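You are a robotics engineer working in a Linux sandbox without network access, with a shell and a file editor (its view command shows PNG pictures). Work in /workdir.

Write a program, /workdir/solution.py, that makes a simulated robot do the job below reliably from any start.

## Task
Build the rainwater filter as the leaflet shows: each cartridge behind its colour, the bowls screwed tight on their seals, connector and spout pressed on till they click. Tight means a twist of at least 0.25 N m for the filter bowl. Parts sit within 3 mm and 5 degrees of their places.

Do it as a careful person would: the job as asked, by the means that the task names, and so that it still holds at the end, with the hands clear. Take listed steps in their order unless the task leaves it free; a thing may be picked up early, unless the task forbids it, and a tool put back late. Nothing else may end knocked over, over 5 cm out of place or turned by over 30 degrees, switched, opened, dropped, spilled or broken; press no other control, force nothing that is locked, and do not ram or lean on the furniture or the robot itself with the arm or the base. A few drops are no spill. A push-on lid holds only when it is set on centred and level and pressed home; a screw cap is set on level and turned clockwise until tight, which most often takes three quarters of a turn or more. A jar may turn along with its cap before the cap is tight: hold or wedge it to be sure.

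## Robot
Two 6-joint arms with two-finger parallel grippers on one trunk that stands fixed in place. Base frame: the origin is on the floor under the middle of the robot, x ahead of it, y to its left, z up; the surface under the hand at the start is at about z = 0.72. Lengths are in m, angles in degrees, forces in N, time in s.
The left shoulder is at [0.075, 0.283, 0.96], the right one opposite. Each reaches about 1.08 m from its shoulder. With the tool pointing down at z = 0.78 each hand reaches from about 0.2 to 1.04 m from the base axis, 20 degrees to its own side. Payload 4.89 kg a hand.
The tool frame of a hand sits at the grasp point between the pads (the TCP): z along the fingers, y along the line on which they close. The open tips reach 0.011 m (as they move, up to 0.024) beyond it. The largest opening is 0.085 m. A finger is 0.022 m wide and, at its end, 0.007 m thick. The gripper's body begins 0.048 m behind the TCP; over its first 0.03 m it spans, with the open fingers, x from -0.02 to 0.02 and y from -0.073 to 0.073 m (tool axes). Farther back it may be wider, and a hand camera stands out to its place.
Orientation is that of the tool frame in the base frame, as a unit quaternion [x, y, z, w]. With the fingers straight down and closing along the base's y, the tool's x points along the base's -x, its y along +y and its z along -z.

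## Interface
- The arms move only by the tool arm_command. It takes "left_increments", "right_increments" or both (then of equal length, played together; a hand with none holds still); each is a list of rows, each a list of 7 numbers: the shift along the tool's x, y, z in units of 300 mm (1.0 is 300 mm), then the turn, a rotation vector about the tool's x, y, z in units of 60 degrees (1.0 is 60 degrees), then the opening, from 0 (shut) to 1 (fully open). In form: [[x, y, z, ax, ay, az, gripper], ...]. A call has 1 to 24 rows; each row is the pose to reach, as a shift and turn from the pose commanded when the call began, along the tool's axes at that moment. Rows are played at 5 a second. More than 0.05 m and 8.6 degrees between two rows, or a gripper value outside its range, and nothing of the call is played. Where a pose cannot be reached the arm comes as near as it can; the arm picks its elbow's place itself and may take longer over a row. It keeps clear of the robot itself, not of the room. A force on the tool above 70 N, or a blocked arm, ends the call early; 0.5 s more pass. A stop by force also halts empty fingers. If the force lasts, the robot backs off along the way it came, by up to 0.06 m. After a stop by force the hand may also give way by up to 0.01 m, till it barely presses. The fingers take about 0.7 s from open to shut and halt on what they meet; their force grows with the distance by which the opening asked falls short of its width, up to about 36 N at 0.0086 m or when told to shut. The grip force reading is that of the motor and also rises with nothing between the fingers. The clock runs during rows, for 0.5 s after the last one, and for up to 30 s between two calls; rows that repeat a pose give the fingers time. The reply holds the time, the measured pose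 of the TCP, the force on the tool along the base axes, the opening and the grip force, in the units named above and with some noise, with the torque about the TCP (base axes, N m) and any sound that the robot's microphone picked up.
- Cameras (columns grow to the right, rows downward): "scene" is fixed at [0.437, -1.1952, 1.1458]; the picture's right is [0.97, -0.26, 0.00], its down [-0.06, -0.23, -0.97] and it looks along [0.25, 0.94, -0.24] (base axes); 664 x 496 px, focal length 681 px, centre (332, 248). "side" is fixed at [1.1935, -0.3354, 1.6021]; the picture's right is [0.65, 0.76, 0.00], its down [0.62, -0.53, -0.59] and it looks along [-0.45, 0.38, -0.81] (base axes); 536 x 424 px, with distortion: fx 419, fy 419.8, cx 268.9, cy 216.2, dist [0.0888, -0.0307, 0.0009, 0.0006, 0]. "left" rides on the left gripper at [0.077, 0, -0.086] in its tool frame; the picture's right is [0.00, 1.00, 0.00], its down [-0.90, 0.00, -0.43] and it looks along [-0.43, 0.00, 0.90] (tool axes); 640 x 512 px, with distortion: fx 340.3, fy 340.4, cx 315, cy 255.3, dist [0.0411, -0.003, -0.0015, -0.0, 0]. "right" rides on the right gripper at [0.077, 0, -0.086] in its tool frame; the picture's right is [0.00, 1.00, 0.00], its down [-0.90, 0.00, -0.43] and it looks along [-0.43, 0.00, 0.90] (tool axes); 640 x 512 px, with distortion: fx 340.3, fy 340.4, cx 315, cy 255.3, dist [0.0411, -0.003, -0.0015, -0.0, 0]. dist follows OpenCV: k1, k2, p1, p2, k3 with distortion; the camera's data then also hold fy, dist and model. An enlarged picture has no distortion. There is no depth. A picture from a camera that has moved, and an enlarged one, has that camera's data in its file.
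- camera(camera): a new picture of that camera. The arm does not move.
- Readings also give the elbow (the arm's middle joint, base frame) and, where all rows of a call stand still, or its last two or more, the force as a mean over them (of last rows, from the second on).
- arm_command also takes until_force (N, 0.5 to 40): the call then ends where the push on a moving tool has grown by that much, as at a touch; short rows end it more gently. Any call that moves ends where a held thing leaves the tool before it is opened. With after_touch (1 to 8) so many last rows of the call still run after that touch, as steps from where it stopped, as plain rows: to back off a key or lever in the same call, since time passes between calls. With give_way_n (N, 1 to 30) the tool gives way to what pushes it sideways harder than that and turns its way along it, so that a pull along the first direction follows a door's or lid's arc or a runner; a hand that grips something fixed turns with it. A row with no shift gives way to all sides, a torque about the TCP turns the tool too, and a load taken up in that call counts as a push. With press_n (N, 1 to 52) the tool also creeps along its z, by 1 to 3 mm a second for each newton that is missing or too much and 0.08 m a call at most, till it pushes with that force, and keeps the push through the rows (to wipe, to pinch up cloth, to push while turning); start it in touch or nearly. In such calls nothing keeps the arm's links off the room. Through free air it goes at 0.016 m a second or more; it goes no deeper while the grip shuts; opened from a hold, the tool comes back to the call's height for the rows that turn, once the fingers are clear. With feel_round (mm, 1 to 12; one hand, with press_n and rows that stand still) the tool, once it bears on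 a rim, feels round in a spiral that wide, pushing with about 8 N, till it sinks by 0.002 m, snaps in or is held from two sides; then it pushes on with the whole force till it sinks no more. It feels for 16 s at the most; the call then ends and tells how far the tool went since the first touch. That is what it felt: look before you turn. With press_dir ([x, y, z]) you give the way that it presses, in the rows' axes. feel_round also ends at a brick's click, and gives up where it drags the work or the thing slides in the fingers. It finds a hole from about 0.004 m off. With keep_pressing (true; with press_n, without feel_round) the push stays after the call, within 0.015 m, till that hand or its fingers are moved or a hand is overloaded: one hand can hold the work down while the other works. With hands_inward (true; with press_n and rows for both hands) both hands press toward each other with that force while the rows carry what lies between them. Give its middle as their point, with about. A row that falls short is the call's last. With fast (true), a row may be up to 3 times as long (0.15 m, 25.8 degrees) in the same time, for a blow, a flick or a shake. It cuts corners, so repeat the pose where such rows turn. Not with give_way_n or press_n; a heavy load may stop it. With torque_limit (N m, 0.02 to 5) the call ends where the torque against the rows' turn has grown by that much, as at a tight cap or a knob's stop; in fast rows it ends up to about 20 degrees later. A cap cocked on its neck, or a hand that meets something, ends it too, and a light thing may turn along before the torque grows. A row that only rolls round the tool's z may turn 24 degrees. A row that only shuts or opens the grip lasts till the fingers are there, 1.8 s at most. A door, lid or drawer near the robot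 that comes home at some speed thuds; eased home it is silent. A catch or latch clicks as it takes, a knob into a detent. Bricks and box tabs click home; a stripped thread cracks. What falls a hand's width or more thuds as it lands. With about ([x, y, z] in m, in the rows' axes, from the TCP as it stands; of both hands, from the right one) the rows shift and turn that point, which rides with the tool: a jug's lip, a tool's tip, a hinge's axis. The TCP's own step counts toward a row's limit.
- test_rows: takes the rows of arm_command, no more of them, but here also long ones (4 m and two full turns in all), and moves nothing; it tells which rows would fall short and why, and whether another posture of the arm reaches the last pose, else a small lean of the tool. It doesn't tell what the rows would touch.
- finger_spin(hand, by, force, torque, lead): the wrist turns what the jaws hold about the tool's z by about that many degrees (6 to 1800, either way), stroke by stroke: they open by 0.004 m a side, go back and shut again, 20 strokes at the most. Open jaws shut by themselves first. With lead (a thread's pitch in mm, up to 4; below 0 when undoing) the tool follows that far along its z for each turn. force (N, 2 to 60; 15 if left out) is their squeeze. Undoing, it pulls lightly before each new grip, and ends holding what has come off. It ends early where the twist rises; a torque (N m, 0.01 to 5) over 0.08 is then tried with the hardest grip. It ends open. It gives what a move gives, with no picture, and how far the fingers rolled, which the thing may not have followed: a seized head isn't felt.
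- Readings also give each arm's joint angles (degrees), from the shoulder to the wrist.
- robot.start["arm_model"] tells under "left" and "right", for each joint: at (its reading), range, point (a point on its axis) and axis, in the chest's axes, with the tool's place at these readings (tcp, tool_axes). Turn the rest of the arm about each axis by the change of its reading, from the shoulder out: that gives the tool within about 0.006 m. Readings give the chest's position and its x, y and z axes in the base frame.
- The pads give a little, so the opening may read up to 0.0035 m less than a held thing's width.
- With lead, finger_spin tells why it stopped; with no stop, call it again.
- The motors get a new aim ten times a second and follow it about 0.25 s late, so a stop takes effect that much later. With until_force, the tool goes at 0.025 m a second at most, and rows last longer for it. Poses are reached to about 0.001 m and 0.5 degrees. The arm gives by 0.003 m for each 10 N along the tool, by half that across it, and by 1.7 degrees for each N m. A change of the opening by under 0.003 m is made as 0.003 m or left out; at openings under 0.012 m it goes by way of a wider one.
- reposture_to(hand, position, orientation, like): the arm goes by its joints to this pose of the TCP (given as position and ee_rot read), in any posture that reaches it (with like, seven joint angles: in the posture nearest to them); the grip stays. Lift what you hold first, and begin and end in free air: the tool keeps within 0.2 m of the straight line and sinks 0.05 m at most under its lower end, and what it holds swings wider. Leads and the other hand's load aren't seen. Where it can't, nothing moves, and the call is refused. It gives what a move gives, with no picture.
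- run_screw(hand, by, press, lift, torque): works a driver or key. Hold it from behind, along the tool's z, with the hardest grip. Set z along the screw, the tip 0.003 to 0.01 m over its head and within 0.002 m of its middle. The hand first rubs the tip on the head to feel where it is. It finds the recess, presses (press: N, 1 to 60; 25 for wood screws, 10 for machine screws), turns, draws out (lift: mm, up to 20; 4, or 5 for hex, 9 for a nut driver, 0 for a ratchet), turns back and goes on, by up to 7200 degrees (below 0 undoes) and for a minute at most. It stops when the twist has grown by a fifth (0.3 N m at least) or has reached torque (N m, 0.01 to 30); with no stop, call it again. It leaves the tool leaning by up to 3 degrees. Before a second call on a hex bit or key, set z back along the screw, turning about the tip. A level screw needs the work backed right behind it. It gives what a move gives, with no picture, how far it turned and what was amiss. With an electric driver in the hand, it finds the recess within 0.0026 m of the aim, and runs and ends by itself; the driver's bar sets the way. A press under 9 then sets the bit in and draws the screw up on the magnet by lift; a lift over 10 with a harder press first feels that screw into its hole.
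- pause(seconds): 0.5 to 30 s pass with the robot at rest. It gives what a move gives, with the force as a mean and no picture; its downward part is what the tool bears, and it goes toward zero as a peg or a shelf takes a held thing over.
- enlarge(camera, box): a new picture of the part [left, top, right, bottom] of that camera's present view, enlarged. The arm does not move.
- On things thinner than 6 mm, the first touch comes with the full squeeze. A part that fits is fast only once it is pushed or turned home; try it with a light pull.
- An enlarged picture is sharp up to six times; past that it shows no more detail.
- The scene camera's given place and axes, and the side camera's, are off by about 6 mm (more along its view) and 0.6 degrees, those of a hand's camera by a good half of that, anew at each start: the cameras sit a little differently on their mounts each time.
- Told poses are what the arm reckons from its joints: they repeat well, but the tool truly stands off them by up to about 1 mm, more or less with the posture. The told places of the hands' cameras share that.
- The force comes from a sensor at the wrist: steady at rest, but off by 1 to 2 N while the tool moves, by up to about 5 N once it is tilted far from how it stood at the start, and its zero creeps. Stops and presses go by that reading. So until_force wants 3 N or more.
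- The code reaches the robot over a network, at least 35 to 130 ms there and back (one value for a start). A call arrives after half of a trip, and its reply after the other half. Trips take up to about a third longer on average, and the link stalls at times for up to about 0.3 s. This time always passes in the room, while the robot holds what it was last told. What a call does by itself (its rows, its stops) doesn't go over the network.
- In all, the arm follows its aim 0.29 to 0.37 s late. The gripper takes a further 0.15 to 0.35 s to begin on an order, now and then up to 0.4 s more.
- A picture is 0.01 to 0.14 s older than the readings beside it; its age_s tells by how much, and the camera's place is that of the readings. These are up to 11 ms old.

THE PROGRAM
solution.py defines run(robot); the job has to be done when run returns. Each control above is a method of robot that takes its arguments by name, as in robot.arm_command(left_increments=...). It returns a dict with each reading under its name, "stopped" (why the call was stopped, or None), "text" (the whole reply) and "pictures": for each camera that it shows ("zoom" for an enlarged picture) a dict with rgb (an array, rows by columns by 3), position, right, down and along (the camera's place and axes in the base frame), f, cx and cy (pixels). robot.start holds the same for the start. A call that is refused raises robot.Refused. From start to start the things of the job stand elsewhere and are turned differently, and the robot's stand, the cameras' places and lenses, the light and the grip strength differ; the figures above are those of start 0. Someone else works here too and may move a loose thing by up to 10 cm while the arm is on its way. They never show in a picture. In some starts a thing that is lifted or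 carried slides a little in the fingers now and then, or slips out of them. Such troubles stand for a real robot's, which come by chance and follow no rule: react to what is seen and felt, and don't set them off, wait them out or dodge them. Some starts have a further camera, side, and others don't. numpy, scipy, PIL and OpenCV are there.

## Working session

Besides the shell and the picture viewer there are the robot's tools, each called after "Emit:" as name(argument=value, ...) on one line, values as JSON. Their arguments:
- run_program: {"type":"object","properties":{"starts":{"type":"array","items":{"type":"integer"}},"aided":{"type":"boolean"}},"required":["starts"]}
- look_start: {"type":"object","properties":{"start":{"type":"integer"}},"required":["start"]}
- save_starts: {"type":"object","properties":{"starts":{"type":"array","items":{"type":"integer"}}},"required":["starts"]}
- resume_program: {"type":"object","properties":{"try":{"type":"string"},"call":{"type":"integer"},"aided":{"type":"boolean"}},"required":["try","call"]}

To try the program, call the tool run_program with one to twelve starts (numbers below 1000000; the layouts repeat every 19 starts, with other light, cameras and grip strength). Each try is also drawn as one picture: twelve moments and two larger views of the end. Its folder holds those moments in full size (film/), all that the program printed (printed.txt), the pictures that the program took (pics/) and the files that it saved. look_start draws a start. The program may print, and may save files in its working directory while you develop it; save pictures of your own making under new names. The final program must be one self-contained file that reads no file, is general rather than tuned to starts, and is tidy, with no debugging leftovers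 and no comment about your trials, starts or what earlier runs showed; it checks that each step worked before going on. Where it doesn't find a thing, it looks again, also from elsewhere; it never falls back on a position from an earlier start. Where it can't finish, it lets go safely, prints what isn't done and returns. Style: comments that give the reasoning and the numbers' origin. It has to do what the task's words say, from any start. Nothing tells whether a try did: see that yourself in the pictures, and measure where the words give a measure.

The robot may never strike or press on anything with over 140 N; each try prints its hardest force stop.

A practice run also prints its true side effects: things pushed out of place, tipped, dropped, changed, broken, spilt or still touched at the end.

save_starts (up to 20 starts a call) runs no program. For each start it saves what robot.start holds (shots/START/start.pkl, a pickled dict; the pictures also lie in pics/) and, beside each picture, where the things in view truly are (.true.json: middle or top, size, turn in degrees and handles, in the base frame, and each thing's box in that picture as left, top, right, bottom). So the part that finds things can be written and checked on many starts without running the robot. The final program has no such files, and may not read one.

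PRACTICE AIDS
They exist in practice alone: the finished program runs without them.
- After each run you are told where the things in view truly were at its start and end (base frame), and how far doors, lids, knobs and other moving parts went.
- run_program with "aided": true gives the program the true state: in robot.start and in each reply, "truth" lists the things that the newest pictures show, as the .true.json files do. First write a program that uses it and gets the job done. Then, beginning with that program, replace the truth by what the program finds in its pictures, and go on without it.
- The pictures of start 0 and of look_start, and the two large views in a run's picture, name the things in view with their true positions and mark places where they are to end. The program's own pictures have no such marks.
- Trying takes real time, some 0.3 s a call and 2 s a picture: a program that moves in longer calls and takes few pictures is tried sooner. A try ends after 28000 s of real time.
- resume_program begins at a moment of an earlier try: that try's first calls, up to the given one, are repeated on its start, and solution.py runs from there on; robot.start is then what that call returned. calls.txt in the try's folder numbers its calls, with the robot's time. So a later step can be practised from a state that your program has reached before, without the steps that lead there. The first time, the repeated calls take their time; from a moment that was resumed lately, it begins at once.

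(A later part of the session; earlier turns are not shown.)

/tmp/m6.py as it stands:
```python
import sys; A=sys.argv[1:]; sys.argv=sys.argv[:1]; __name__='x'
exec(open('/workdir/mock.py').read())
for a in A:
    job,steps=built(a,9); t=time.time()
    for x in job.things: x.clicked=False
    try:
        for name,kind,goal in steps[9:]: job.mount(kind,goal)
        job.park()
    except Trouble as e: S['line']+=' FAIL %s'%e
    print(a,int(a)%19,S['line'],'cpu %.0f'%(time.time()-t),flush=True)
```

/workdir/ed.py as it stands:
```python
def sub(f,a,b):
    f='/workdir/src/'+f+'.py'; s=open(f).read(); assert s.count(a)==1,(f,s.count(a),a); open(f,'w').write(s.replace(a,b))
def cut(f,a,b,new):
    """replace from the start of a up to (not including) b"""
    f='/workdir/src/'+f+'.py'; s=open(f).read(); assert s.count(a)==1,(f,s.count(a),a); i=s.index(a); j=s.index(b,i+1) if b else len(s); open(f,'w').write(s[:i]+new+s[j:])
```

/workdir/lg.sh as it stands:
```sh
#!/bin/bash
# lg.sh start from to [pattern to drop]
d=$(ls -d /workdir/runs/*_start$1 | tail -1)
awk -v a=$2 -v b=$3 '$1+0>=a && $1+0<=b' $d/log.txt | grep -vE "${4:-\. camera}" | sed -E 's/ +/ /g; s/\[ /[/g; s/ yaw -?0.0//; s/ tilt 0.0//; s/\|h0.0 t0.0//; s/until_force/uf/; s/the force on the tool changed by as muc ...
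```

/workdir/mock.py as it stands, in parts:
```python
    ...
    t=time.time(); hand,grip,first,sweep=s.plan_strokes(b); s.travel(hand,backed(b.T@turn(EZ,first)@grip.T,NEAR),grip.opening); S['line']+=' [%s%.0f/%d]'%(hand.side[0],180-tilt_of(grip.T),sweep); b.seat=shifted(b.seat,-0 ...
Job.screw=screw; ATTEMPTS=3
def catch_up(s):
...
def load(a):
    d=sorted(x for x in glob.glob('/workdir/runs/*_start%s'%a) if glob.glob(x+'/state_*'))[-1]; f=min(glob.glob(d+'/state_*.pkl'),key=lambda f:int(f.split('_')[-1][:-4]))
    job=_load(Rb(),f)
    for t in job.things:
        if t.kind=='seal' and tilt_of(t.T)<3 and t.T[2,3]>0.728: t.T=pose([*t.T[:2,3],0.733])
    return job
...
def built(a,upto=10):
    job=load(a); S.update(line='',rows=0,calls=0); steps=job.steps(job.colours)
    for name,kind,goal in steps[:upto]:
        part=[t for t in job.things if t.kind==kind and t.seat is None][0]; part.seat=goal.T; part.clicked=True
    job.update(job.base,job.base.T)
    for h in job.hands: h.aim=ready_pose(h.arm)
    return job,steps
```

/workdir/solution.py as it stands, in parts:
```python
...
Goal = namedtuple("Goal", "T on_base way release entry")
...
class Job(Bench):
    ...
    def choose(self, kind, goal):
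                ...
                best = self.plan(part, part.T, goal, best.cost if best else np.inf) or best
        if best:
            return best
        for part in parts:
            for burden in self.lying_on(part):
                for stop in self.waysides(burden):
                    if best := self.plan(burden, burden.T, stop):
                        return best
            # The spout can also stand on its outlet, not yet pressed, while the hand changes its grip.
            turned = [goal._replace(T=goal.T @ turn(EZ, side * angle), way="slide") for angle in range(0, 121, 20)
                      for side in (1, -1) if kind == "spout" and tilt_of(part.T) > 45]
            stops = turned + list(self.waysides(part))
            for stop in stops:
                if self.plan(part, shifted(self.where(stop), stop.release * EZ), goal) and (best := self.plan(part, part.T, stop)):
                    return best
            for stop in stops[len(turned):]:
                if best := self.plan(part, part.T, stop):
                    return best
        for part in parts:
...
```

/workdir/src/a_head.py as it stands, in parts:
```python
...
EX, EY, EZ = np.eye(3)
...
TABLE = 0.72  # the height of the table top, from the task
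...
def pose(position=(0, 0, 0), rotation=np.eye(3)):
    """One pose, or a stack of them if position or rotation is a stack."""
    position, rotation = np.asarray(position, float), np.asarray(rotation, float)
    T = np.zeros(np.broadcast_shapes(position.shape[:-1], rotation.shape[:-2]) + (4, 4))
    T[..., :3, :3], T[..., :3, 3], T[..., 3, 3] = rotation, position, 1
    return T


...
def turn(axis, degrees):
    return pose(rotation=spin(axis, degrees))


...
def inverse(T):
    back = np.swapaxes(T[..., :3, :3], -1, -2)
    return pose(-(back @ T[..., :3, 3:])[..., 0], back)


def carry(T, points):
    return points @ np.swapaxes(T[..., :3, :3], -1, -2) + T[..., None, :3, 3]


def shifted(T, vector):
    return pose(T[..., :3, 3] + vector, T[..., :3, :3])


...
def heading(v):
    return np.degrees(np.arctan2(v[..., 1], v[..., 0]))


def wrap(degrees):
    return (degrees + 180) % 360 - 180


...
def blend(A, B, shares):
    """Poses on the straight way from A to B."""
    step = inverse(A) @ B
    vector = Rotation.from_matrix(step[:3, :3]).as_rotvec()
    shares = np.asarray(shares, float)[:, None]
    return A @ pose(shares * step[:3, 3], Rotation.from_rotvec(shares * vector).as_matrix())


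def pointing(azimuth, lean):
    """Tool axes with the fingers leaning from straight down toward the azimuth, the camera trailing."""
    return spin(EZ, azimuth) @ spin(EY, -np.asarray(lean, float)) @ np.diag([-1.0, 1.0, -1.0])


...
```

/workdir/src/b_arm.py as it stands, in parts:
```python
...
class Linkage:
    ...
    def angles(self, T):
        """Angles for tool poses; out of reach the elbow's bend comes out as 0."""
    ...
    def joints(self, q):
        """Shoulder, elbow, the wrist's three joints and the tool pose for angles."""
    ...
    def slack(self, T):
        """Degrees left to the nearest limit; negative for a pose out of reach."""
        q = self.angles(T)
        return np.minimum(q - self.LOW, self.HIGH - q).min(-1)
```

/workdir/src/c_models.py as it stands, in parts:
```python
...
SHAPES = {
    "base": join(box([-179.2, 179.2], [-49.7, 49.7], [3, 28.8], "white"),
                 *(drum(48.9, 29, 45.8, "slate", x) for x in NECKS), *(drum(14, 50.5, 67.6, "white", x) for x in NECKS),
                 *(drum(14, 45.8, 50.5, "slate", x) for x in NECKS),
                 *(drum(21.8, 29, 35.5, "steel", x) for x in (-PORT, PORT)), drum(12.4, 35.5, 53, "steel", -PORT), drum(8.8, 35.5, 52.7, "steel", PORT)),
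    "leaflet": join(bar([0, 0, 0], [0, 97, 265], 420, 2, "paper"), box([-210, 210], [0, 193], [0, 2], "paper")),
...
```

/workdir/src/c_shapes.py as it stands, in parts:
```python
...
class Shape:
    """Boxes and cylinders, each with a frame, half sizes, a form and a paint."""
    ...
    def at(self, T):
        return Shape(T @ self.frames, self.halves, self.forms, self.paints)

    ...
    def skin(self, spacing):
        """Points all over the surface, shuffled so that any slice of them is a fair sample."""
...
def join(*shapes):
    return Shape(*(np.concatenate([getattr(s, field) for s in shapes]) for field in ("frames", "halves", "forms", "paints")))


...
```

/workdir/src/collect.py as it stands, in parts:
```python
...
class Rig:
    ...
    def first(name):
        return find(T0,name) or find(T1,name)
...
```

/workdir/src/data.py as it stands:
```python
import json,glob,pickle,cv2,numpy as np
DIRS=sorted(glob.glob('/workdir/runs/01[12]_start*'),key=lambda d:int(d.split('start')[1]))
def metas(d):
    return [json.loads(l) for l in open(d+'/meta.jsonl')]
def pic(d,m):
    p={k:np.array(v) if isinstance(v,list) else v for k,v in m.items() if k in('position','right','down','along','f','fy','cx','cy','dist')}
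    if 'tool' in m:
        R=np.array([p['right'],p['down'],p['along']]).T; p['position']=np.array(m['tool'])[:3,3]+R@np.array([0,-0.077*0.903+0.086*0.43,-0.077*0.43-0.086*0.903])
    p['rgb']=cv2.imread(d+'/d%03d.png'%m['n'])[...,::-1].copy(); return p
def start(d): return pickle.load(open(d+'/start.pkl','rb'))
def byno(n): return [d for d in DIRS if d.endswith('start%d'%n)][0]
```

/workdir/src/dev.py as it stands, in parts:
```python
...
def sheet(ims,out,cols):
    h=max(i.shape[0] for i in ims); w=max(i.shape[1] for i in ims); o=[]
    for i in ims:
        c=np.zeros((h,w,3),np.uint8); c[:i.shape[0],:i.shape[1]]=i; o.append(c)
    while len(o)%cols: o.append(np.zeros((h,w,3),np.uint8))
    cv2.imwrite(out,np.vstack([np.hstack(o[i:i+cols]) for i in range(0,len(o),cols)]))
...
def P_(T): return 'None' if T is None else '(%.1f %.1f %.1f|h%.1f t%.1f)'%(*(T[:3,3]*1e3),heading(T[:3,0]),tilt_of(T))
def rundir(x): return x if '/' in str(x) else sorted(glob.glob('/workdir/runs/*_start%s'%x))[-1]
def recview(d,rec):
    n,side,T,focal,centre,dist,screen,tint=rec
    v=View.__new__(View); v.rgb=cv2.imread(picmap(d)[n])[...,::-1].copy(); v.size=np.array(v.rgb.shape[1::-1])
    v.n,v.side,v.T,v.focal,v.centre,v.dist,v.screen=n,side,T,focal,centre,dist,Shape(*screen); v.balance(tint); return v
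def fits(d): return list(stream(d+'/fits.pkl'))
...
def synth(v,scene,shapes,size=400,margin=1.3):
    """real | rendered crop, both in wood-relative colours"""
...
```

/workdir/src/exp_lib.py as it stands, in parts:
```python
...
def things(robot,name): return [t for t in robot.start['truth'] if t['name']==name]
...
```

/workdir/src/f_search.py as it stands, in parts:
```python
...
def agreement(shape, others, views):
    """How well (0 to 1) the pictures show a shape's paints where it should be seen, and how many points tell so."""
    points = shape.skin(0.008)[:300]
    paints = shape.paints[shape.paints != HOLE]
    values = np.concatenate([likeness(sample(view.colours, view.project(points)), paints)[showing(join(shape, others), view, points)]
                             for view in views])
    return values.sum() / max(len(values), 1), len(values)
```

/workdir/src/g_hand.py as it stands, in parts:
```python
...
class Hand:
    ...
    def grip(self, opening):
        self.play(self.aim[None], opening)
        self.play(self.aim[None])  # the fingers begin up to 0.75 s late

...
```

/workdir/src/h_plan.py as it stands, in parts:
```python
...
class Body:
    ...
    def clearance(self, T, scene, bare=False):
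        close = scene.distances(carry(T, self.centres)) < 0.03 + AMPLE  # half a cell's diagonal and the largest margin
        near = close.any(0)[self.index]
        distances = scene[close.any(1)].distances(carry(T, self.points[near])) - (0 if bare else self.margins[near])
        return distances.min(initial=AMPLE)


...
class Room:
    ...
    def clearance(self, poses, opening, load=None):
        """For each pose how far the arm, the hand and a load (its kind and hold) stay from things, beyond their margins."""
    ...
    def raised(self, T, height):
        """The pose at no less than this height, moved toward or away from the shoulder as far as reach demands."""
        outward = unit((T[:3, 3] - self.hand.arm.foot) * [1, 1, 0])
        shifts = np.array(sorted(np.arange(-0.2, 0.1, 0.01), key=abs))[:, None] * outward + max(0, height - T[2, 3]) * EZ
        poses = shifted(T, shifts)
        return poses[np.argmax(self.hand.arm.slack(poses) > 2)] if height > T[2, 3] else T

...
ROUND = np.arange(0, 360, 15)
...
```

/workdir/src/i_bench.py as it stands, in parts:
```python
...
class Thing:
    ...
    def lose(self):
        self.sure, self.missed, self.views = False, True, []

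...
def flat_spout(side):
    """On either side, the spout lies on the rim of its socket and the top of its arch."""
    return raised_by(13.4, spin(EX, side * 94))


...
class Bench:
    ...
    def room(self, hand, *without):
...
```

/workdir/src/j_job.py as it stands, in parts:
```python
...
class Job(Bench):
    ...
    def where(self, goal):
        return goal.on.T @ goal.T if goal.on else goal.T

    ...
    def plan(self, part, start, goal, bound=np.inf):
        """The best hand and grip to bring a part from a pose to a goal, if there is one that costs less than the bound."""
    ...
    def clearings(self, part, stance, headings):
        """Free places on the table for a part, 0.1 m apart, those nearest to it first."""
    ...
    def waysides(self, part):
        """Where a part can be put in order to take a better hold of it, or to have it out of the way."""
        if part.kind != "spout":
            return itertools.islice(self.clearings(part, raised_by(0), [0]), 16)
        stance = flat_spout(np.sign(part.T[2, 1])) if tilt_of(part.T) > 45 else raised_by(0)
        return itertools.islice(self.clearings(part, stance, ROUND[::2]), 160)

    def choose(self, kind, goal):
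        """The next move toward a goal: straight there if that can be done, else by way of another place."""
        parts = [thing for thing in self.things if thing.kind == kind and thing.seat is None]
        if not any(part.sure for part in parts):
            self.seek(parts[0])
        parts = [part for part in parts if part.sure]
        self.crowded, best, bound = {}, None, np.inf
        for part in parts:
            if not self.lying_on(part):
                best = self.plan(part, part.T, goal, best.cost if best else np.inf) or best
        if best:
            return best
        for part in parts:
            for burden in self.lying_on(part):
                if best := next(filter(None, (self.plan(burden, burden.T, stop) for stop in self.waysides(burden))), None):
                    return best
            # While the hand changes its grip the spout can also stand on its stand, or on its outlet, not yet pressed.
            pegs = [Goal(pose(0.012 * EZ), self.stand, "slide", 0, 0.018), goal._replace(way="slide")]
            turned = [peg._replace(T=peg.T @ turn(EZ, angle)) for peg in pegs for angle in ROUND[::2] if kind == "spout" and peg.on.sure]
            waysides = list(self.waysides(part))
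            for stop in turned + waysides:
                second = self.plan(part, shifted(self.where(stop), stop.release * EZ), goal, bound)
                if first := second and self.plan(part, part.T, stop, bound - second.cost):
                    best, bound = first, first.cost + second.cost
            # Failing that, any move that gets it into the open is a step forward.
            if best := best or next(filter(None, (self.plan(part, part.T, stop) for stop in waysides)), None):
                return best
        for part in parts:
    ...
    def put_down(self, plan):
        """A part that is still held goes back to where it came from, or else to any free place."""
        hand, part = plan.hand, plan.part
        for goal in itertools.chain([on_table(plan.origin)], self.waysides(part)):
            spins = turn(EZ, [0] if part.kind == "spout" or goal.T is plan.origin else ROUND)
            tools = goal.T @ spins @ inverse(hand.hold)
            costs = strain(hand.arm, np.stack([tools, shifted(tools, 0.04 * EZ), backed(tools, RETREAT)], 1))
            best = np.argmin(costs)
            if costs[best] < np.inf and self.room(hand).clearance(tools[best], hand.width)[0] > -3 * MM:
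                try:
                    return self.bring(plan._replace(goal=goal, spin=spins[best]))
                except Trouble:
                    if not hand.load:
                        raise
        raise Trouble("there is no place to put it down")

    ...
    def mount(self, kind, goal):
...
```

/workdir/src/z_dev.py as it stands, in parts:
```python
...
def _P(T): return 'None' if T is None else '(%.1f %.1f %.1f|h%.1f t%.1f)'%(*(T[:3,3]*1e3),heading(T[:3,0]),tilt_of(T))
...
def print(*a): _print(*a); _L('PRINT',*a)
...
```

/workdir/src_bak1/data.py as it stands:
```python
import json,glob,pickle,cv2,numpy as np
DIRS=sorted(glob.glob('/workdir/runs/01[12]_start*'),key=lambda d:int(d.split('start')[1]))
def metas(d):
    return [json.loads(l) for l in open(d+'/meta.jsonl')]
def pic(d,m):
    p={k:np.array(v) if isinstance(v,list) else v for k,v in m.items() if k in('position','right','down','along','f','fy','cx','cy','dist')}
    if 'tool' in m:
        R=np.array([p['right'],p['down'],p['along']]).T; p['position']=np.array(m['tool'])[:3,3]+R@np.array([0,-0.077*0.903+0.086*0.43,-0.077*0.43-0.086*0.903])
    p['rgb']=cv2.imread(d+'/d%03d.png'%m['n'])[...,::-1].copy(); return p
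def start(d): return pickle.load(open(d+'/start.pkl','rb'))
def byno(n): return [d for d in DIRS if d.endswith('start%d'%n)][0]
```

```bash
cd /workdir; cat > /tmp/m9.py <<'E'
import sys; A=sys.argv[1:]; sys.argv=sys.argv[:1]; __name__='x'
exec(open('/workdir/mock.py').read())
job,steps=built('204'); goal=steps[-1][2]; part=job.things[-1]; hand=job.hands[1]; arm=hand.arm; room=job.room(hand,part)
print(arm.foot,arm.upper,arm.fore,arm.offset,arm.wrist,arm.tool)
O=job.where(goal)[:3,3]; print(O)
for lean in (45,60,75,90):
  for sg in (1,-1):
    for az in (-30,0,30,60):
        T=pose(O+0.053*EZ,pointing(az,lean) if sg>0 else pointing(az+180,-lean)); q=arm.angles(T); J=arm.joints(q)[0]
        print(lean,sg,az,q.round(),'slack %.0f'%arm.slack(T),'clear %.0f'%(room.clearance(T,0.011)[0]*1e3),'z',((J[2:,2]-TABLE)*1e3).round(),'cam z %.0f'%((T@hand.mount)[2,3]*1e3-720))
import json; m=pickle.load(open(glob.glob('/workdir/runs/*_start204')[0]+'/start.pkl','rb'))['arm_model']['right']; print(m['range'])
E
python3 /tmp/m9.py
```

```text
[ 0.1 -0.4  1. ] 0.42497926267426683 0.3919526597712292 0.133966 0.09999896307933998 0.24212381999999996
[ 0.6 -0.1  0.8]
45 1 -30 [ 28.  42. 110.  28. -37.  49.] slack 29 clear -15 z [212. 212. 259.] cam z 94
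45 1 0 [ 21.  41. 119.  43. -15.  15.] slack 31 clear 1 z [190. 190. 259.] cam z 94
45 1 30 [ 10.  40. 123.  43.  14. -14.] slack 27 clear 11 z [190. 190. 259.] cam z 94
45 1 60 [  2.  38. 120.  28.  37. -49.] slack 29 clear 10 z [212. 212. 259.] cam z 94
45 -1 -30 [  28.   42.  110.   28.  -37. -131.] slack 29 clear -15 z [212. 212. 259.] cam z 203
45 -1 0 [  21.   41.  119.   43.  -15. -165.] slack 6 clear 1 z [190. 190. 259.] cam z 203
45 -1 30 [ 10.  40. 123.  43.  14. 166.] slack 5 clear 11 z [190. 190. 259.] cam z 203
45 -1 60 [  2.  38. 120.  28.  37. 131.] slack 29 clear 10 z [212. 212. 259.] cam z 203
60 1 -30 [ 32.  50. 108.  39. -50.  43.] slack 16 clear -14 z [145. 145. 209.] cam z 64
60 1 0 [ 23.  51. 119.  58. -19.  12.] slack 31 clear 5 z [124. 124. 209.] cam z 64
60 1 30 [  8.  50. 124.  58.  19. -11.] slack 26 clear 10 z [124. 124. 209.] cam z 64
60 1 60 [ -2.  47. 122.  39.  50. -44.] slack 16 clear 8 z [146. 146. 209.] cam z 64
60 -1 -30 [  32.   50.  108.   39.  -50. -137.] slack 16 clear -14 z [145. 145. 209.] cam z 197
60 -1 0 [  23.   51.  119.   58.  -19. -168.] slack 3 clear 5 z [124. 124. 209.] cam z 197
60 -1 30 [  8.  50. 124.  58.  19. 169.] slack 2 clear 10 z [124. 124. 209.] cam z 197
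60 -1 60 [ -2.  47. 122.  39.  50. 136.] slack 16 clear 8 z [146. 146. 209.] cam z 197
75 1 -30 [ 34.  62. 101.  59. -60.  28.] slack 6 clear -12 z [ 65.  65. 150.] cam z 36
75 1 0 [ 24.  61. 114.  74. -23.   7.] slack 36 clear -16 z [ 54.  54. 150.] cam z 36
75 1 30 [  7.  61. 120.  74.  22.  -6.] slack 30 clear -16 z [ 54.  54. 150.] cam z 36
75 1 60 [ -5.  59. 116.  58.  61. -29.] slack 5 clear -4 z [ 66.  66. 150.] cam z 36
75 -1 -30 [  34.   62.  101.   59.  -60. -152.] slack 6 clear -12 z [ 65.  65. 150.] cam z 184
75 -1 0 [  24.   61.  114.   74.  -23. -173.] slack -2 clear -16 z [ 54.  54. 150.] cam z 184
75 -1 30 [  7.  61. 120.  74.  22. 174.] slack -3 clear -16 z [ 54.  54. 150.] cam z 184
75 -1 60 [ -5.  59. 116.  58.  61. 151.] slack 5 clear -4 z [ 66.  66. 150.] cam z 184
90 1 -30 [ 35.  74.  86.  90. -65.   0.] slack 1 clear -83 z [-13. -13.  87.] cam z 11
90 1 0 [ 24.  71. 105.  90. -24.   0.] slack 20 clear -83 z [-13. -13.  87.] cam z 11
90 1 30 [  6.  71. 112.  90.  24.  -0.] slack 20 clear -83 z [-13. -13.  87.] cam z 11
90 1 60 [ -6.  71. 103.  90.  66.  -0.] slack 0 clear -83 z [-13. -13.  87.] cam z 11
90 -1 -30 [  35.   74.   86.   90.  -65. -180.] slack -9 clear -83 z [-13. -13.  87.] cam z 164
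90 -1 0 [  24.   71.  105.   90.  -24. -180.] slack -9 clear -83 z [-13. -13.  87.] cam z 164
90 -1 30 [  6.  71. 112.  90.  24. 180.] slack -9 clear -83 z [-13. -13.  87.] cam z 164
90 -1 60 [ -6.  71. 103.  90.  66. 180.] slack -9 clear -83 z [-13. -13.  87.] cam z 164
[[-170.0, 170.0], [-95.0, 112.0], [0.0, 0.0], [2.0, 164.0], [-66.0, 273.0], [-170.0, 170.0], [-175.0, 175.0]]
```

```bash
cd /workdir; cat > /tmp/e.py <<'E'
from ed import *
cut('j_job','''            waysides = list(self.waysides(part))''','''        for part in parts:
            part.lose()''','''            stops, targets = turned + list(self.waysides(part)), [goal]
            for _ in range(2):  # backward from the goal: by way of one stop, then of two
                onward = []
                for stop, target in itertools.product(stops, targets):
                    if second := self.plan(part, shifted(self.where(stop), stop.release * EZ), target, bound):
                        onward.append((second.cost, stop))
                        if first := self.plan(part, part.T, stop, bound - second.cost):
                            best, bound = first, first.cost + second.cost
                if best:
                    return best
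                targets = [stop for _, stop in sorted(onward, key=lambda item: item[0])[:3]]
''')
E
PYTHONPATH=. python3 /tmp/e.py; (python3 /tmp/m6.py 197 > /tmp/mk/a.txt 2>&1 &) ; cat > /tmp/m10.py <<'E'
import sys; A=sys.argv[1:]; sys.argv=sys.argv[:1]; __name__='x'
exec(open('/workdir/mock.py').read())
job,steps=built('196',9)
for x in job.things: x.clicked=False
for name,kind,goal in steps[9:]: job.mount(kind,goal)
h=job.hand; room=job.room(h); print(_P(h.aim),h.arm.angles(h.aim),room.clearance(h.aim,h.opening))
for z in np.arange(0.9,1.22,0.04):
    A=room.raised(h.aim,z); P=blend(h.aim,A,np.linspace(0,1,8)); print(_P(A),h.arm.slack(P).round(),(room.clearance(P,h.opening)*1e3).round())
E
python3 /tmp/m10.py; sleep 45; cat /tmp/mk/a.txt
```

```text
(714.4 -232.6 849.8|h162.8 t120.0) [ -0.6  74.7  17.7 -58.9  14.3   8.5] [0.]
(714.4 -232.6 900.0|h162.8 t120.0) [ 1.  1.  1.  1. -0. -2. -3. -6.] [20. 20. 20. 20. 20. 20. 20. 20.]
(714.4 -232.6 940.0|h162.8 t120.0) [  1.   1.   0.  -2.  -6. -14. -14. -14.] [20. 20. 20. 20. 20. 20. 20. 20.]
(714.4 -232.6 980.0|h162.8 t120.0) [  1.   1.  -2.  -8. -14. -14. -14. -14.] [20. 20. 20. 20. 20. 20. 20. 20.]
(714.4 -232.6 1020.0|h162.8 t120.0) [  1.   0.  -5. -14. -14. -14. -14. -14.] [20. 20. 20. 20. 20. 20. 20. 20.]
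(714.4 -232.6 1060.0|h162.8 t120.0) [  1.  -1. -11. -14. -14. -14. -14. -14.] [20. 20. 20. 20. 20. 20. 20. 20.]
(714.4 -232.6 1100.0|h162.8 t120.0) [  1.  -2. -14. -14. -14. -14. -14. -14.] [20. 20. 20. 20. 20. 20. 20. 20.]
(714.4 -232.6 1140.0|h162.8 t120.0) [  1.  -3. -14. -14. -14. -14. -14. -14.] [20. 20. 20. 20. 20. 20. 20. 20.]
(714.4 -232.6 1180.0|h162.8 t120.0) [  1.  -5. -14. -14. -14. -14. -14. -14.] [20. 20. 20. 20. 20. 20. 20. 20.]
spout: no hand can bring it there
spout: missed
spout: missed
197 7  con:r7(0,0) FAIL the spout could not be fitted cpu 35
```

```bash
cd /workdir; cat > /tmp/e.py <<'E'
from ed import *
sub('h_plan','''        return poses[np.argmax(self.hand.arm.slack(poses) > 2)] if height > T[2, 3] else T''','''        return next(iter(poses[(self.hand.arm.slack(poses) > 2) & (height > T[2, 3])]), T)''')
sub('h_plan','''The pose at no less than this height, moved toward or away from the shoulder as far as reach demands.''','''The pose at no less than this height if it can be, moved toward or away from the shoulder as far as reach demands.''')
E
PYTHONPATH=. python3 /tmp/e.py; cat > /tmp/m8.py <<'E'
import sys; A=sys.argv[1:]; sys.argv=sys.argv[:1]; __name__='x'
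exec(open('/workdir/mock.py').read())
for a in A:
    job,steps=built(a); goal=steps[-1][2]; part=job.things[-1]; print(a,_P(job.stand.T),_P(part.T))
    f=lambda p: '-' if p is None else '%s%.0f'%(p.hand.side[0],p.cost)
    W=list(job.waysides(part)); print(len(W)); W=[w for w in W if job.plan(part,part.T,w)]; print(len(W))
    for peg in [Goal(pose(0.012 * EZ), job.stand, "slide", 0, 0.018)]:
        st=[peg._replace(T=peg.T @ turn(EZ, x)) for x in ROUND[::2]]
        print('  ',[f(min(filter(None,(job.plan(part,w.T,s) for w in W[:24])),default=None))+'/'+f(job.plan(part,shifted(job.where(s),s.release*EZ),goal)) for s in st])
    p=job.plan(part,job.where(st[0]),goal); print(_P(p.grip.T),p.grip.T[:3,2])
E
python3 /tmp/m8.py 197
```

```text
197 (922.9 -265.9 720.0|h0.0 t0.0) (873.4 -233.6 733.0|h2.6 t94.1)
134
86
   ['-/r145', '-/-', '-/-', 'r151/-', 'r153/-', 'r157/-', 'r158/-', '-/-', '-/-', '-/r139', '-/r141', '-/r144']
(-0.0 -16.7 63.7|h90.0 t135.0) [ 0.   0.7 -0.7]
```

```bash
cd /workdir; cat > /tmp/e.py <<'E'
from ed import *
cut('j_job','''            for _ in range(2):  # backward''','''        for part in parts:
            part.lose()''','''            for _ in range(3):  # backward from the goal: by way of one stop, then of two, then of three
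                onward = []
                for stop in stops:
                    standing = shifted(self.where(stop), stop.release * EZ)
                    if second := next(filter(None, (self.plan(part, standing, target, bound) for target in targets)), None):
                        onward.append(stop)
                        if first := self.plan(part, part.T, stop, bound - second.cost):
                            best, bound = first, first.cost + second.cost
                            if targets[0] is not goal:
                                break
                if best:
                    return best
                stops, targets = [stop for stop in stops if not any(stop is other for other in onward)], onward[:8]
''')
E
PYTHONPATH=. python3 /tmp/e.py; sed -i 's/ATTEMPTS=3/ATTEMPTS=5/' mock.py; (python3 /tmp/m6.py 196 > /tmp/mk/a.txt 2>&1 &) ; python3 /tmp/m6.py 197; cat /tmp/mk/a.txt
```

```text
197 7  con:r7(0,0) spo:r42(4,4)>set t42 G(0.0 23.6 82.0|h-90.0 t90.0) spo:r164(34,60)>stand t7 G(0.0 20.5 58.8|h-90.0 t120.0) spo:r12(0,0)>set t9 G(0.0 0.0 100.1|h180.0 t180.0) spo:r143(45,45) G(-0.0 -16.7 63.7|h90.0 t135.0) cpu 58
196 6  con:r36(8,8) spo:r65(5,4)>set t13 G(0.0 23.6 92.0|h-90.0 t90.0) spo:r179(34,60) G(0.0 18.3 57.6|h-90.0 t120.0) cpu 13
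```

```bash
cd /workdir; cat > /tmp/e.py <<'E'
from ed import *
cut('j_job','''        stance = flat_spout(np.sign(part.T[2, 1])) if tilt''','''    def choose(''','''        lying = itertools.islice(self.clearings(part, flat_spout(np.copysign(1, part.T[2, 1])), ROUND[::2]), 160)
        return [*lying, *(Goal(pose(0.012 * EZ) @ turn(EZ, angle), self.stand, "slide", 0, 0.018) for angle in ROUND[::2] if self.stand.sure)]

''')
cut('j_job','''            # While the hand changes its grip the spout''','''            stops, targets = ''','''            # The spout can also stand on its outlet, not yet pressed, while the hand changes its grip.
            turned = [goal._replace(T=goal.T @ turn(EZ, angle), way="slide") for angle in range(-120, 121, 20) if kind == "spout"]
''')
sub('j_job','''            tools = goal.T @ spins @ inverse(hand.hold)''','''            tools = self.where(goal) @ spins @ inverse(hand.hold)''')
E
PYTHONPATH=. python3 /tmp/e.py; W=200 ./lg.sh 200 0 999 '\. ' | grep -E "spout|stand" | head -60; python3 - <<'E'
import pickle,glob
for s in (200,206):
    d=glob.glob('/workdir/runs/*_start%d'%s)[-1]; print([t for t in pickle.load(open(d+'/start.pkl','rb'))['truth'] if 'spout' in t['name']])
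E
```

```text
 26 51 find stand True (885.4 -196.5 720.0) err ?
 31 89 seek spout
 35 97 refine spout [35, 33] rating 0.06 moved [-2.2 1.1 0.6] (933.2 -260.4 747.6|h-175.2 t100.1) err [34.5 -105.1 -61.9] yaw -73.2
 35 97 find spout False (885.4 -196.5 729.2) 
 37 103 refine spout [37, 33, 35] rating 0.08 moved [3.7 0.7 2.6] (951.6 -455.8 732.6|h-17.4 t77.8) err [75.5 -302.5 -51.6] yaw 84.6
 37 103 refine spout [37, 33, 35] rating 0.09 moved [-1.8 0.8 -1.6] (961.1 -458.2 728.4|h-23.1 t75.1) err [78.3 -304.3 -52.6] yaw 78.9
 37 103 refine spout [37, 33, 35] rating 0.04 moved [-4.3 -0.7 1.7] (838.6 -472.2 731.7|h35.2 t78.2) err [15.7 -288.9 -53.2] yaw 137.2
 37 103 refine spout [37, 33, 35] rating 0.04 moved [-0.2 0.6 -0.2] (995.2 -468.4 729.8|h-40.1 t76.1) err [92.5 -310.9 -52.3] yaw 61.9
 37 103 find spout False (885.4 -196.5 729.2) 
 39 114 find spout False (885.4 -196.5 729.2) 
 42 132 find spout False (885.4 -196.5 729.2) 
 44 147 refine spout [44, 33, 35, 37] rating 0.14 moved [1.8 -5.1 0.2] (522.8 19.7 730.2|h-177.4 t75.9) err [-378.5 176.7 -51.8] yaw -75.4
 44 147 find spout False (885.4 -196.5 729.2) 
 46 164 refine spout [46, 33, 35, 37] rating 0.11 moved [9.6 2.6 4.2] (511.1 606.1 734.2|h-179.7 t78.4) err [-393.1 763.4 -51.2] yaw -77.7
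 46 164 refine spout [46, 33, 35, 37] rating 0.23 moved [0.4 -5.4 -5.5] (564.4 613.1 727.9|h91.4 t89.7) err [-250.3 860.9 -69.5] yaw -166.6
 46 164 find spout False (885.4 -196.5 729.2) 
 46 164 PRINT the spout is not to be seen
 46 164 THING stand True (885.4 -196.5 720.0) err [0.4 1.5 -0.2]
 46 164 THING spout False (885.4 -196.5 729.2) err [29.6 25.5 -2.9] yaw 102.0
[{'name': 'swivel spout', 'centre': [0.88, -0.222, 0.798], 'size': [0.071, 0.022, 0.133], 'yaw': -102.0, 'tilt': 0, 'foot_top_z': [0.732, 0.865]}, {'name': 'spout stand', 'centre': [0.885, -0.198, 0.735], 'size': [0.072, 0.072, 0.03], 'yaw': -102.0, 'tilt': 0, 'foot_top_z': [0.72, 0.75]}]
[{'name': 'swivel spout', 'centre': [0.796, -0.16, 0.745], 'size': [0.071, 0.022, 0.133], 'yaw': 78.0, 'tilt': 73, 'foot_top_z': [0.71, 0.781]}, {'name': 'spout stand', 'centre': [0.834, -0.138, 0.735], 'size': [0.072, 0.072, 0.03], 'yaw': -86.0, 'tilt': 0, 'foot_top_z': [0.72, 0.75]}]
```

```bash
cd /workdir; W=200 ./lg.sh 206 0 999 '\. ' | grep -E "spout|stand" | head -70;  W=200 ./lg.sh 208 0 999 '\. ' | grep -E "rest" | head -20
```

```text
 26 50 find stand True (834.8 -138.5 720.0) err ?
 28 77 seek spout
 32 85 refine spout [32, 30] rating 0.30 moved [-1.5 9.6 -8.7] (853.3 -193.9 721.3|h78.7 t72.1) err [0.6 2.2 -3.5] yaw 0.7 tilt 73.0
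 32 85 refine spout [30, 32] rating 0.11 moved [0.4 6.9 1.3] (812.7 -184.1 731.3|h75.8 t79.9) err [85.7 -16.2 -2.9] yaw -2.2 tilt 73.0
 32 85 refine spout [30, 32] rating 0.11 moved [4.7 7.8 2.4] (827.0 -188.3 732.4|h-83.2 t77.3) err [97.8 -45.1 1.2] yaw -161.2 tilt 73.0
 32 85 refine spout [32, 30] rating 0.19 moved [-2.4 3.7 -6.2] (849.9 -192.3 723.8|h-99.1 t69.0) err [-10.8 -46.7 2.1] yaw -177.1 tilt 73.0
 32 85 refine spout [32, 30] rating 0.15 moved [-0.6 2.1 -2.7] (854.2 -196.4 744.3|h-102.9 t95.4) err [-11.2 -45.4 -6.8] yaw 179.1 tilt 73.0
 32 85 refine spout [32, 30] rating 0.11 moved [9.7 1.1 -16.4] (819.6 -192.4 730.6|h87.3 t85.9) err [90.4 -11.7 -8.1] yaw 9.3 tilt 73.0
 32 85 refine spout [32, 30] rating 0.08 moved [9.5 5.9 -6.8] (821.8 -190.2 740.2|h-92.7 t94.8) err [90.3 -57.6 -9.4] yaw -170.7 tilt 73.0
 32 85 find spout False (834.8 -138.5 729.2) 
 34 92 refine spout [30, 34, 32] rating 0.11 moved [-3.2 7.6 -0.7] (809.1 -183.5 729.3|h76.4 t77.8) err [81.5 -15.1 -1.9] yaw -1.6 tilt 73.0
 34 92 refine spout [32, 30, 34] rating 0.07 moved [0.8 8.6 1.4] (815.6 -185.0 731.4|h-102.8 t77.6) err [76.9 -63.3 -0.3] yaw 179.2 tilt 73.0
 34 92 refine spout [32, 30, 34] rating 0.16 moved [-4.1 5.7 -8.7] (853.2 -195.3 738.3|h-100.8 t87.2) err [-12.1 -46.8 -4.7] yaw -178.8 tilt 73.0
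 34 92 refine spout [30, 32, 34] rating 0.29 moved [-4.1 4.8 -21.3] (853.2 -198.8 725.7|h74.7 t76.7) err [1.5 0.8 -3.2] yaw -3.3 tilt 73.0
 34 92 refine spout [30, 32, 34] rating 0.26 moved [-7.5 10.1 -13.5] (854.8 -195.9 719.9|h76.2 t75.2) err [2.4 1.6 -6.6] yaw -1.8 tilt 73.0
 34 92 find spout False (834.8 -138.5 729.2) 
 36 105 refine spout [32, 36, 30, 34] rating 0.20 moved [-1.7 5.4 -7.8] (850.6 -193.2 722.2|h-100.8 t68.7) err [-10.4 -46.1 0.5] yaw -178.8 tilt 73.0
 36 105 refine spout [36, 32, 30, 34] rating 0.05 moved [3.5 -2.6 -10.1] (818.3 -191.1 719.9|h-102.9 t70.0) err [77.5 -67.6 -1.6] yaw 179.1 tilt 73.0
 36 105 find spout False (834.8 -138.5 729.2) 
 39 122 refine spout [34, 36, 30, 39] rating 0.07 moved [0.4 4.3 -9.3] (670.2 -236.7 720.7|h82.9 t70.5) err [-184.6 -46.1 -1.2] yaw 4.9 tilt 73.0
 39 122 refine spout [34, 36, 30, 39] rating 0.08 moved [-1.2 4.1 -3.6] (673.6 -224.4 726.4|h89.5 t73.5) err [-185.4 -39.8 0.3] yaw 11.5 tilt 73.0
 39 122 find spout False (834.8 -138.5 729.2) 
 41 135 THING stand True (834.8 -138.5 720.0) err [0.8 -0.5 -0.2]
 26 50 find rest False None 
 28 75 find rest False None 
 30 80 find rest False None 
 32 84 find rest False None 
 34 90 find rest False None 
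 36 96 find rest False None 
 42 112 THING rest False None 
```

```bash
cd /workdir; W=200 ./lg.sh 200 28 999 '  \. ' | grep -E "refine spout" | grep -v "|h.* t[0-9][0-9]" | head -12; W=200 ./lg.sh 208 0 999 '  \. ' | grep -E "rest" | head -8; cat > /tmp/s1.py <<'E'
exec(open('/workdir/src/dev.py').read())
ims=[]
for s,n in ((200,35),(206,32)):
    d=rundir(s); F=[f for f in fits(d) if f['n']==n and f['kind']=='spout']; f=max(F,key=lambda f:f['r'][1])
    print(P_(f['r'][0]),f['r'][1:]); sh=SHAPES['spout'].at(f['r'][0]); oth=Shape(*f['others'])
    for r in f['views'][:2]:
        v=recview(d,r); ims+=synth(v,join(sh,oth),[sh]); print(agreement(sh,oth,[v]))
sheet(ims,'v/a.png',4)
E
python3 /tmp/s1.py
```

```text
 35 97 refine spout [35, 33] rating 0.32 moved [-0.9 -0.3 0. ] (884.5 -196.8 732.0|h-102.2 t0.0) err [-0.6 1.6 -0.1] yaw -0.2
 35 97 refine spout [35, 33] rating 0.32 moved [-1. -0.3 0. ] (884.4 -196.8 732.0|h-101.0 t0.0) err [-0.2 1.5 -0.1] yaw 1.0
 37 103 refine spout [35, 33, 37] rating 0.31 moved [-1. -0.3 0. ] (884.4 -196.8 732.0|h-101.9 t0.0) err [-0.6 1.5 -0.1] yaw 0.1
 37 103 refine spout [35, 33, 37] rating 0.32 moved [-1.1 -0.3 0. ] (884.3 -196.8 732.0|h-100.8 t0.0) err [-0.2 1.5 -0.1] yaw 1.2
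 37 103 refine spout [37, 33, 35] rating 0.03 moved [-3.3 0. 0. ] (852.1 -454.0 732.0|h0.1 t0.0) err [-3.8 -231.9 -0.1] yaw 102.1
 37 103 refine spout [37, 33, 35] rating 0.04 moved [-9.6 -2. 0. ] (855.8 -471.0 720.0) err [-0.1 -249. -12.1] yaw 102.0
 37 103 refine spout [37, 33, 35] rating 0.04 moved [3.6 2.2 0. ] (914.0 -451.8 732.0|h-176.0 t0.0) err [9.9 -231.5 -0.1] yaw -74.0
 37 103 refine spout [37, 33, 35] rating 0.06 moved [5.3 1.8 0. ] (925.7 -469.7 720.0|h176.1 t0.0) err [21.5 -246.1 -12.1] yaw -81.9
 37 103 refine spout [37, 35, 33] rating 0.04 moved [4.7 1.9 0. ] (1092.6 -389.6 720.0|h144.2 t0.0) err [193. -153.5 -12.1] yaw -113.8
 37 103 refine spout [37, 35, 33] rating 0.03 moved [4.5 2.1 0. ] (1074.9 -379.4 732.0|h144.2 t0.0) err [175.3 -143.3 -0.1] yaw -113.8
 37 103 refine spout [37, 35, 33] rating 0.05 moved [0.4 -2. 0. ] (1040.8 -363.5 720.0|h-32.0 t0.0) err [181.3 -154.3 -12.1] yaw 70.0
 37 103 refine spout [37, 35, 33] rating 0.03 moved [-0.5 1. 0. ] (832.4 -428.0 720.0|h-47.9 t0.0) err [-31.4 -223.9 -12.1] yaw 54.1
 26 50 refine rest [22, 18, 26, 13] rating 0.10 moved [-1.7 -6.1 0. ] (893.0 -125.7 720.0|h174.4 t0.0) err [138. 181.3 0.5] yaw 154.4
 26 50 refine rest [22, 18, 26, 13] rating 0.11 moved [-8.2 -3.7 0. ] (938.9 -129.1 720.0|h175.1 t0.0) err [183.9 177.9 0.5] yaw 155.1
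 26 50 refine rest [22, 24, 13, 26] rating 0.05 moved [-6.6 -1.5 0. ] (841.4 112.2 720.0|h175.4 t0.0) err [86.4 419.2 0.5] yaw 155.4
 26 50 find rest False None 
 28 75 refine rest [22, 24, 13, 26] rating 0.05 moved [-6.3 -0.7 0. ] (841.6 113.1 720.0|h174.8 t0.0) err [86.6 420.1 0.5] yaw 154.8
 28 75 refine rest [18, 16, 28, 24] rating 0.05 moved [-5.9 -11.6 0. ] (614.5 -195.4 720.0|h91.0 t0.0) err [-140.5 111.6 0.5] yaw 71.0
 28 75 refine rest [22, 24, 26, 18] rating 0.08 moved [-6.7 -3.2 0. ] (701.3 110.5 720.0|h-0.1 t0.0) err [-53.7 417.5 0.5] yaw -20.1
 28 75 find rest False None 
(884.4 -196.8 732.0|h-101.0 t0.0) (np.float64(0.48158668258492543), np.float64(460.36698070065097))
(np.float32(0.523245), 173)
(np.float32(0.3834553), 174)
(853.3 -193.9 721.3|h78.7 t72.1) (np.float64(0.38426916279265777), np.float64(294.93608741592874))
(np.float32(0.626573), 158)
(np.float32(0.57614017), 169)
```

View /workdir/v/a.png

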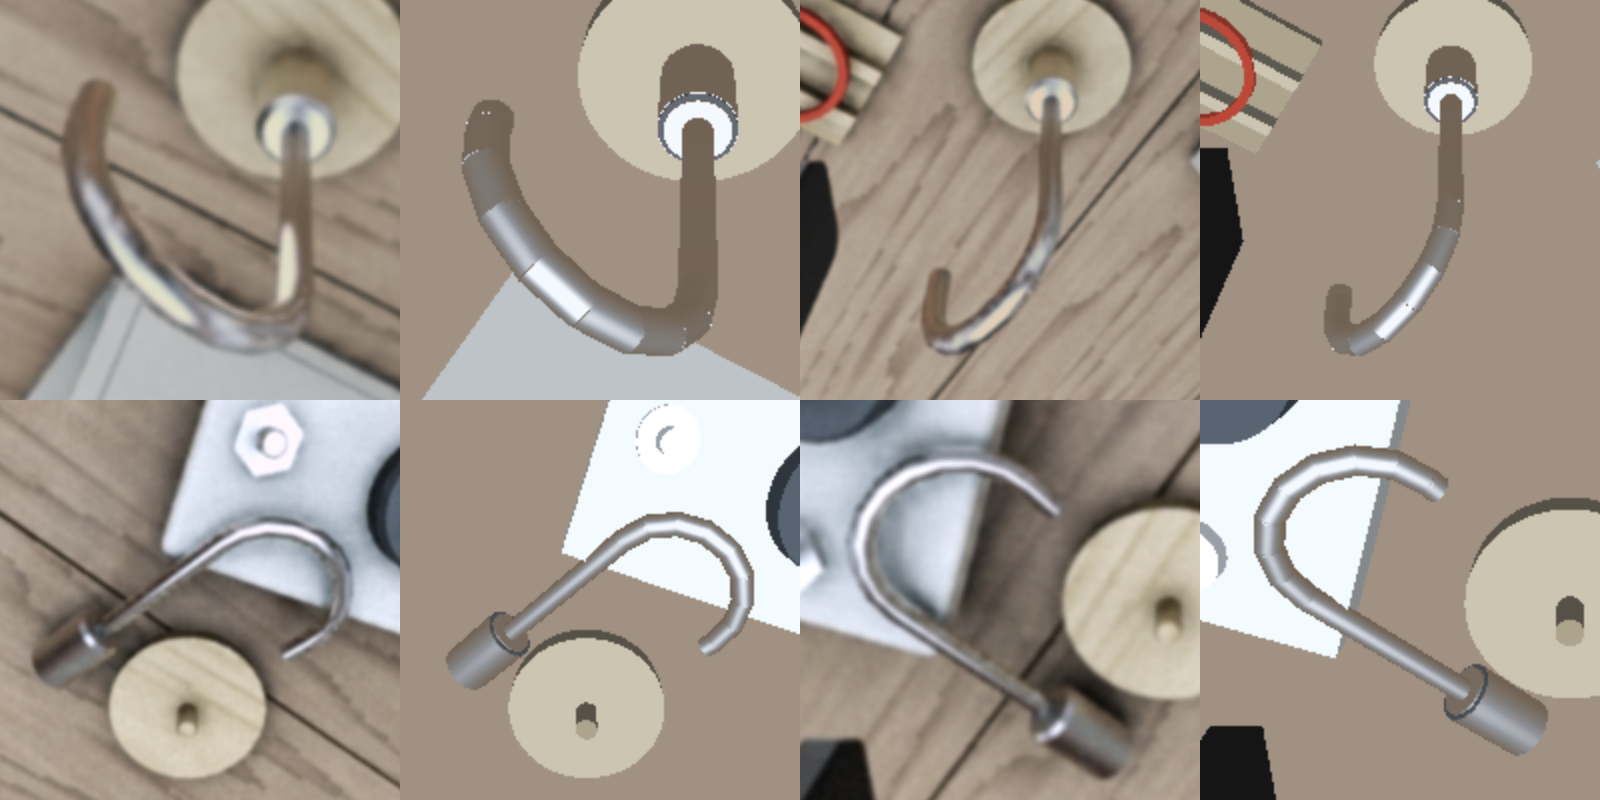

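```bash
cd /workdir; cat > /tmp/s2.py <<'E'
exec(open('/workdir/src/dev.py').read())
Q=SHAPES['spout'].skin(0.004); C=(Q.min(0)+Q.max(0))/2
for s in range(190,209):
    d=rundir(s); tr=[t for t in pickle.load(open(d+'/start.pkl','rb'))['truth'] if t['name']=='swivel spout']
    F=[f for f in fits(d) if f['kind']=='spout']
    if not tr: tr=[t for f in F for t in f['truth'] if t['name']=='swivel spout']
    tr=tr[0]; V={}; rows=[]
    for f in F:
        T,q,w=f['r']
        if q<0.25: continue
        e=np.linalg.norm(carry(T,C[None])[0]-tr['centre']); ok=e<0.008 and abs(wrap(heading(T[:3,0])-tr['yaw']))<12
        vs=[V.get(r[0]) or V.setdefault(r[0],recview(d,r)) for r in f['views']]; ag,n=agreement(SHAPES['spout'].at(T),Shape(*f['others']),vs)
        rows.append((ok,q,w,ag,len(vs),e))
    f=lambda r:'q%.2f w%3.0f a%.2f v%d e%.0f'%(*r[1:5],r[5]*1e3)
    print(s,'T',[f(r) for r in sorted(rows,key=lambda r:-r[1]) if r[0]][:1],'F',[f(r) for r in sorted(rows,key=lambda r:-r[1]) if not r[0]][:3])
E
python3 /tmp/s2.py
```

```text
190 T ['q0.59 w225 a0.65 v2 e2'] F ['q0.36 w237 a0.48 v2 e13', 'q0.36 w255 a0.42 v2 e22', 'q0.35 w261 a0.42 v2 e20']
191 T ['q0.63 w454 a0.48 v2 e2'] F []
192 T ['q0.62 w428 a0.51 v2 e1'] F []
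193 T ['q0.56 w258 a0.61 v2 e2'] F ['q0.38 w227 a0.39 v2 e48', 'q0.38 w237 a0.38 v2 e47', 'q0.36 w225 a0.38 v2 e48']
194 T ['q0.50 w365 a0.54 v4 e1'] F ['q0.35 w184 a0.40 v2 e17', 'q0.33 w370 a0.36 v4 e48', 'q0.33 w373 a0.35 v4 e48']
195 T ['q0.54 w464 a0.59 v2 e2'] F []
196 T ['q0.68 w234 a0.56 v2 e0'] F ['q0.47 w237 a0.32 v2 e49', 'q0.46 w236 a0.33 v2 e49', 'q0.35 w260 a0.51 v2 e19']
197 T ['q0.55 w253 a0.55 v2 e1'] F ['q0.41 w240 a0.51 v2 e17', 'q0.40 w254 a0.37 v2 e49', 'q0.40 w251 a0.37 v2 e49']
198 T ['q0.66 w185 a0.53 v2 e1'] F ['q0.43 w177 a0.29 v2 e48', 'q0.43 w179 a0.28 v2 e48', 'q0.34 w202 a0.44 v2 e13']
199 T ['q0.61 w459 a0.54 v2 e1'] F []
200 T ['q0.48 w460 a0.45 v2 e1'] F ['q0.35 w272 a0.76 v4 e195', 'q0.34 w234 a0.76 v4 e212', 'q0.33 w365 a0.69 v4 e160']
201 T ['q0.51 w607 a0.46 v3 e1'] F []
202 T ['q0.54 w299 a0.46 v3 e5'] F ['q0.48 w301 a0.41 v3 e9', 'q0.47 w216 a0.38 v2 e9', 'q0.44 w191 a0.35 v2 e47']
203 T ['q0.56 w260 a0.72 v2 e2'] F ['q0.36 w266 a0.47 v2 e49', 'q0.36 w266 a0.43 v2 e49', 'q0.35 w277 a0.63 v2 e15']
204 T ['q0.58 w185 a0.55 v2 e2'] F ['q0.31 w183 a0.41 v2 e8', 'q0.30 w173 a0.42 v2 e22', 'q0.30 w202 a0.44 v2 e17']
205 T ['q0.59 w272 a0.53 v2 e1'] F ['q0.34 w256 a0.38 v2 e21', 'q0.32 w257 a0.37 v2 e17', 'q0.31 w257 a0.37 v2 e20']
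206 T ['q0.40 w570 a0.68 v4 e1'] F ['q0.40 w 32 a0.77 v4 e527', 'q0.39 w 34 a0.78 v4 e527', 'q0.30 w408 a0.39 v4 e15']
207 T ['q0.55 w271 a0.56 v2 e0'] F ['q0.37 w233 a0.35 v2 e51', 'q0.36 w242 a0.34 v2 e50', 'q0.36 w221 a0.33 v2 e52']
208 T ['q0.58 w459 a0.50 v2 e1'] F []
```

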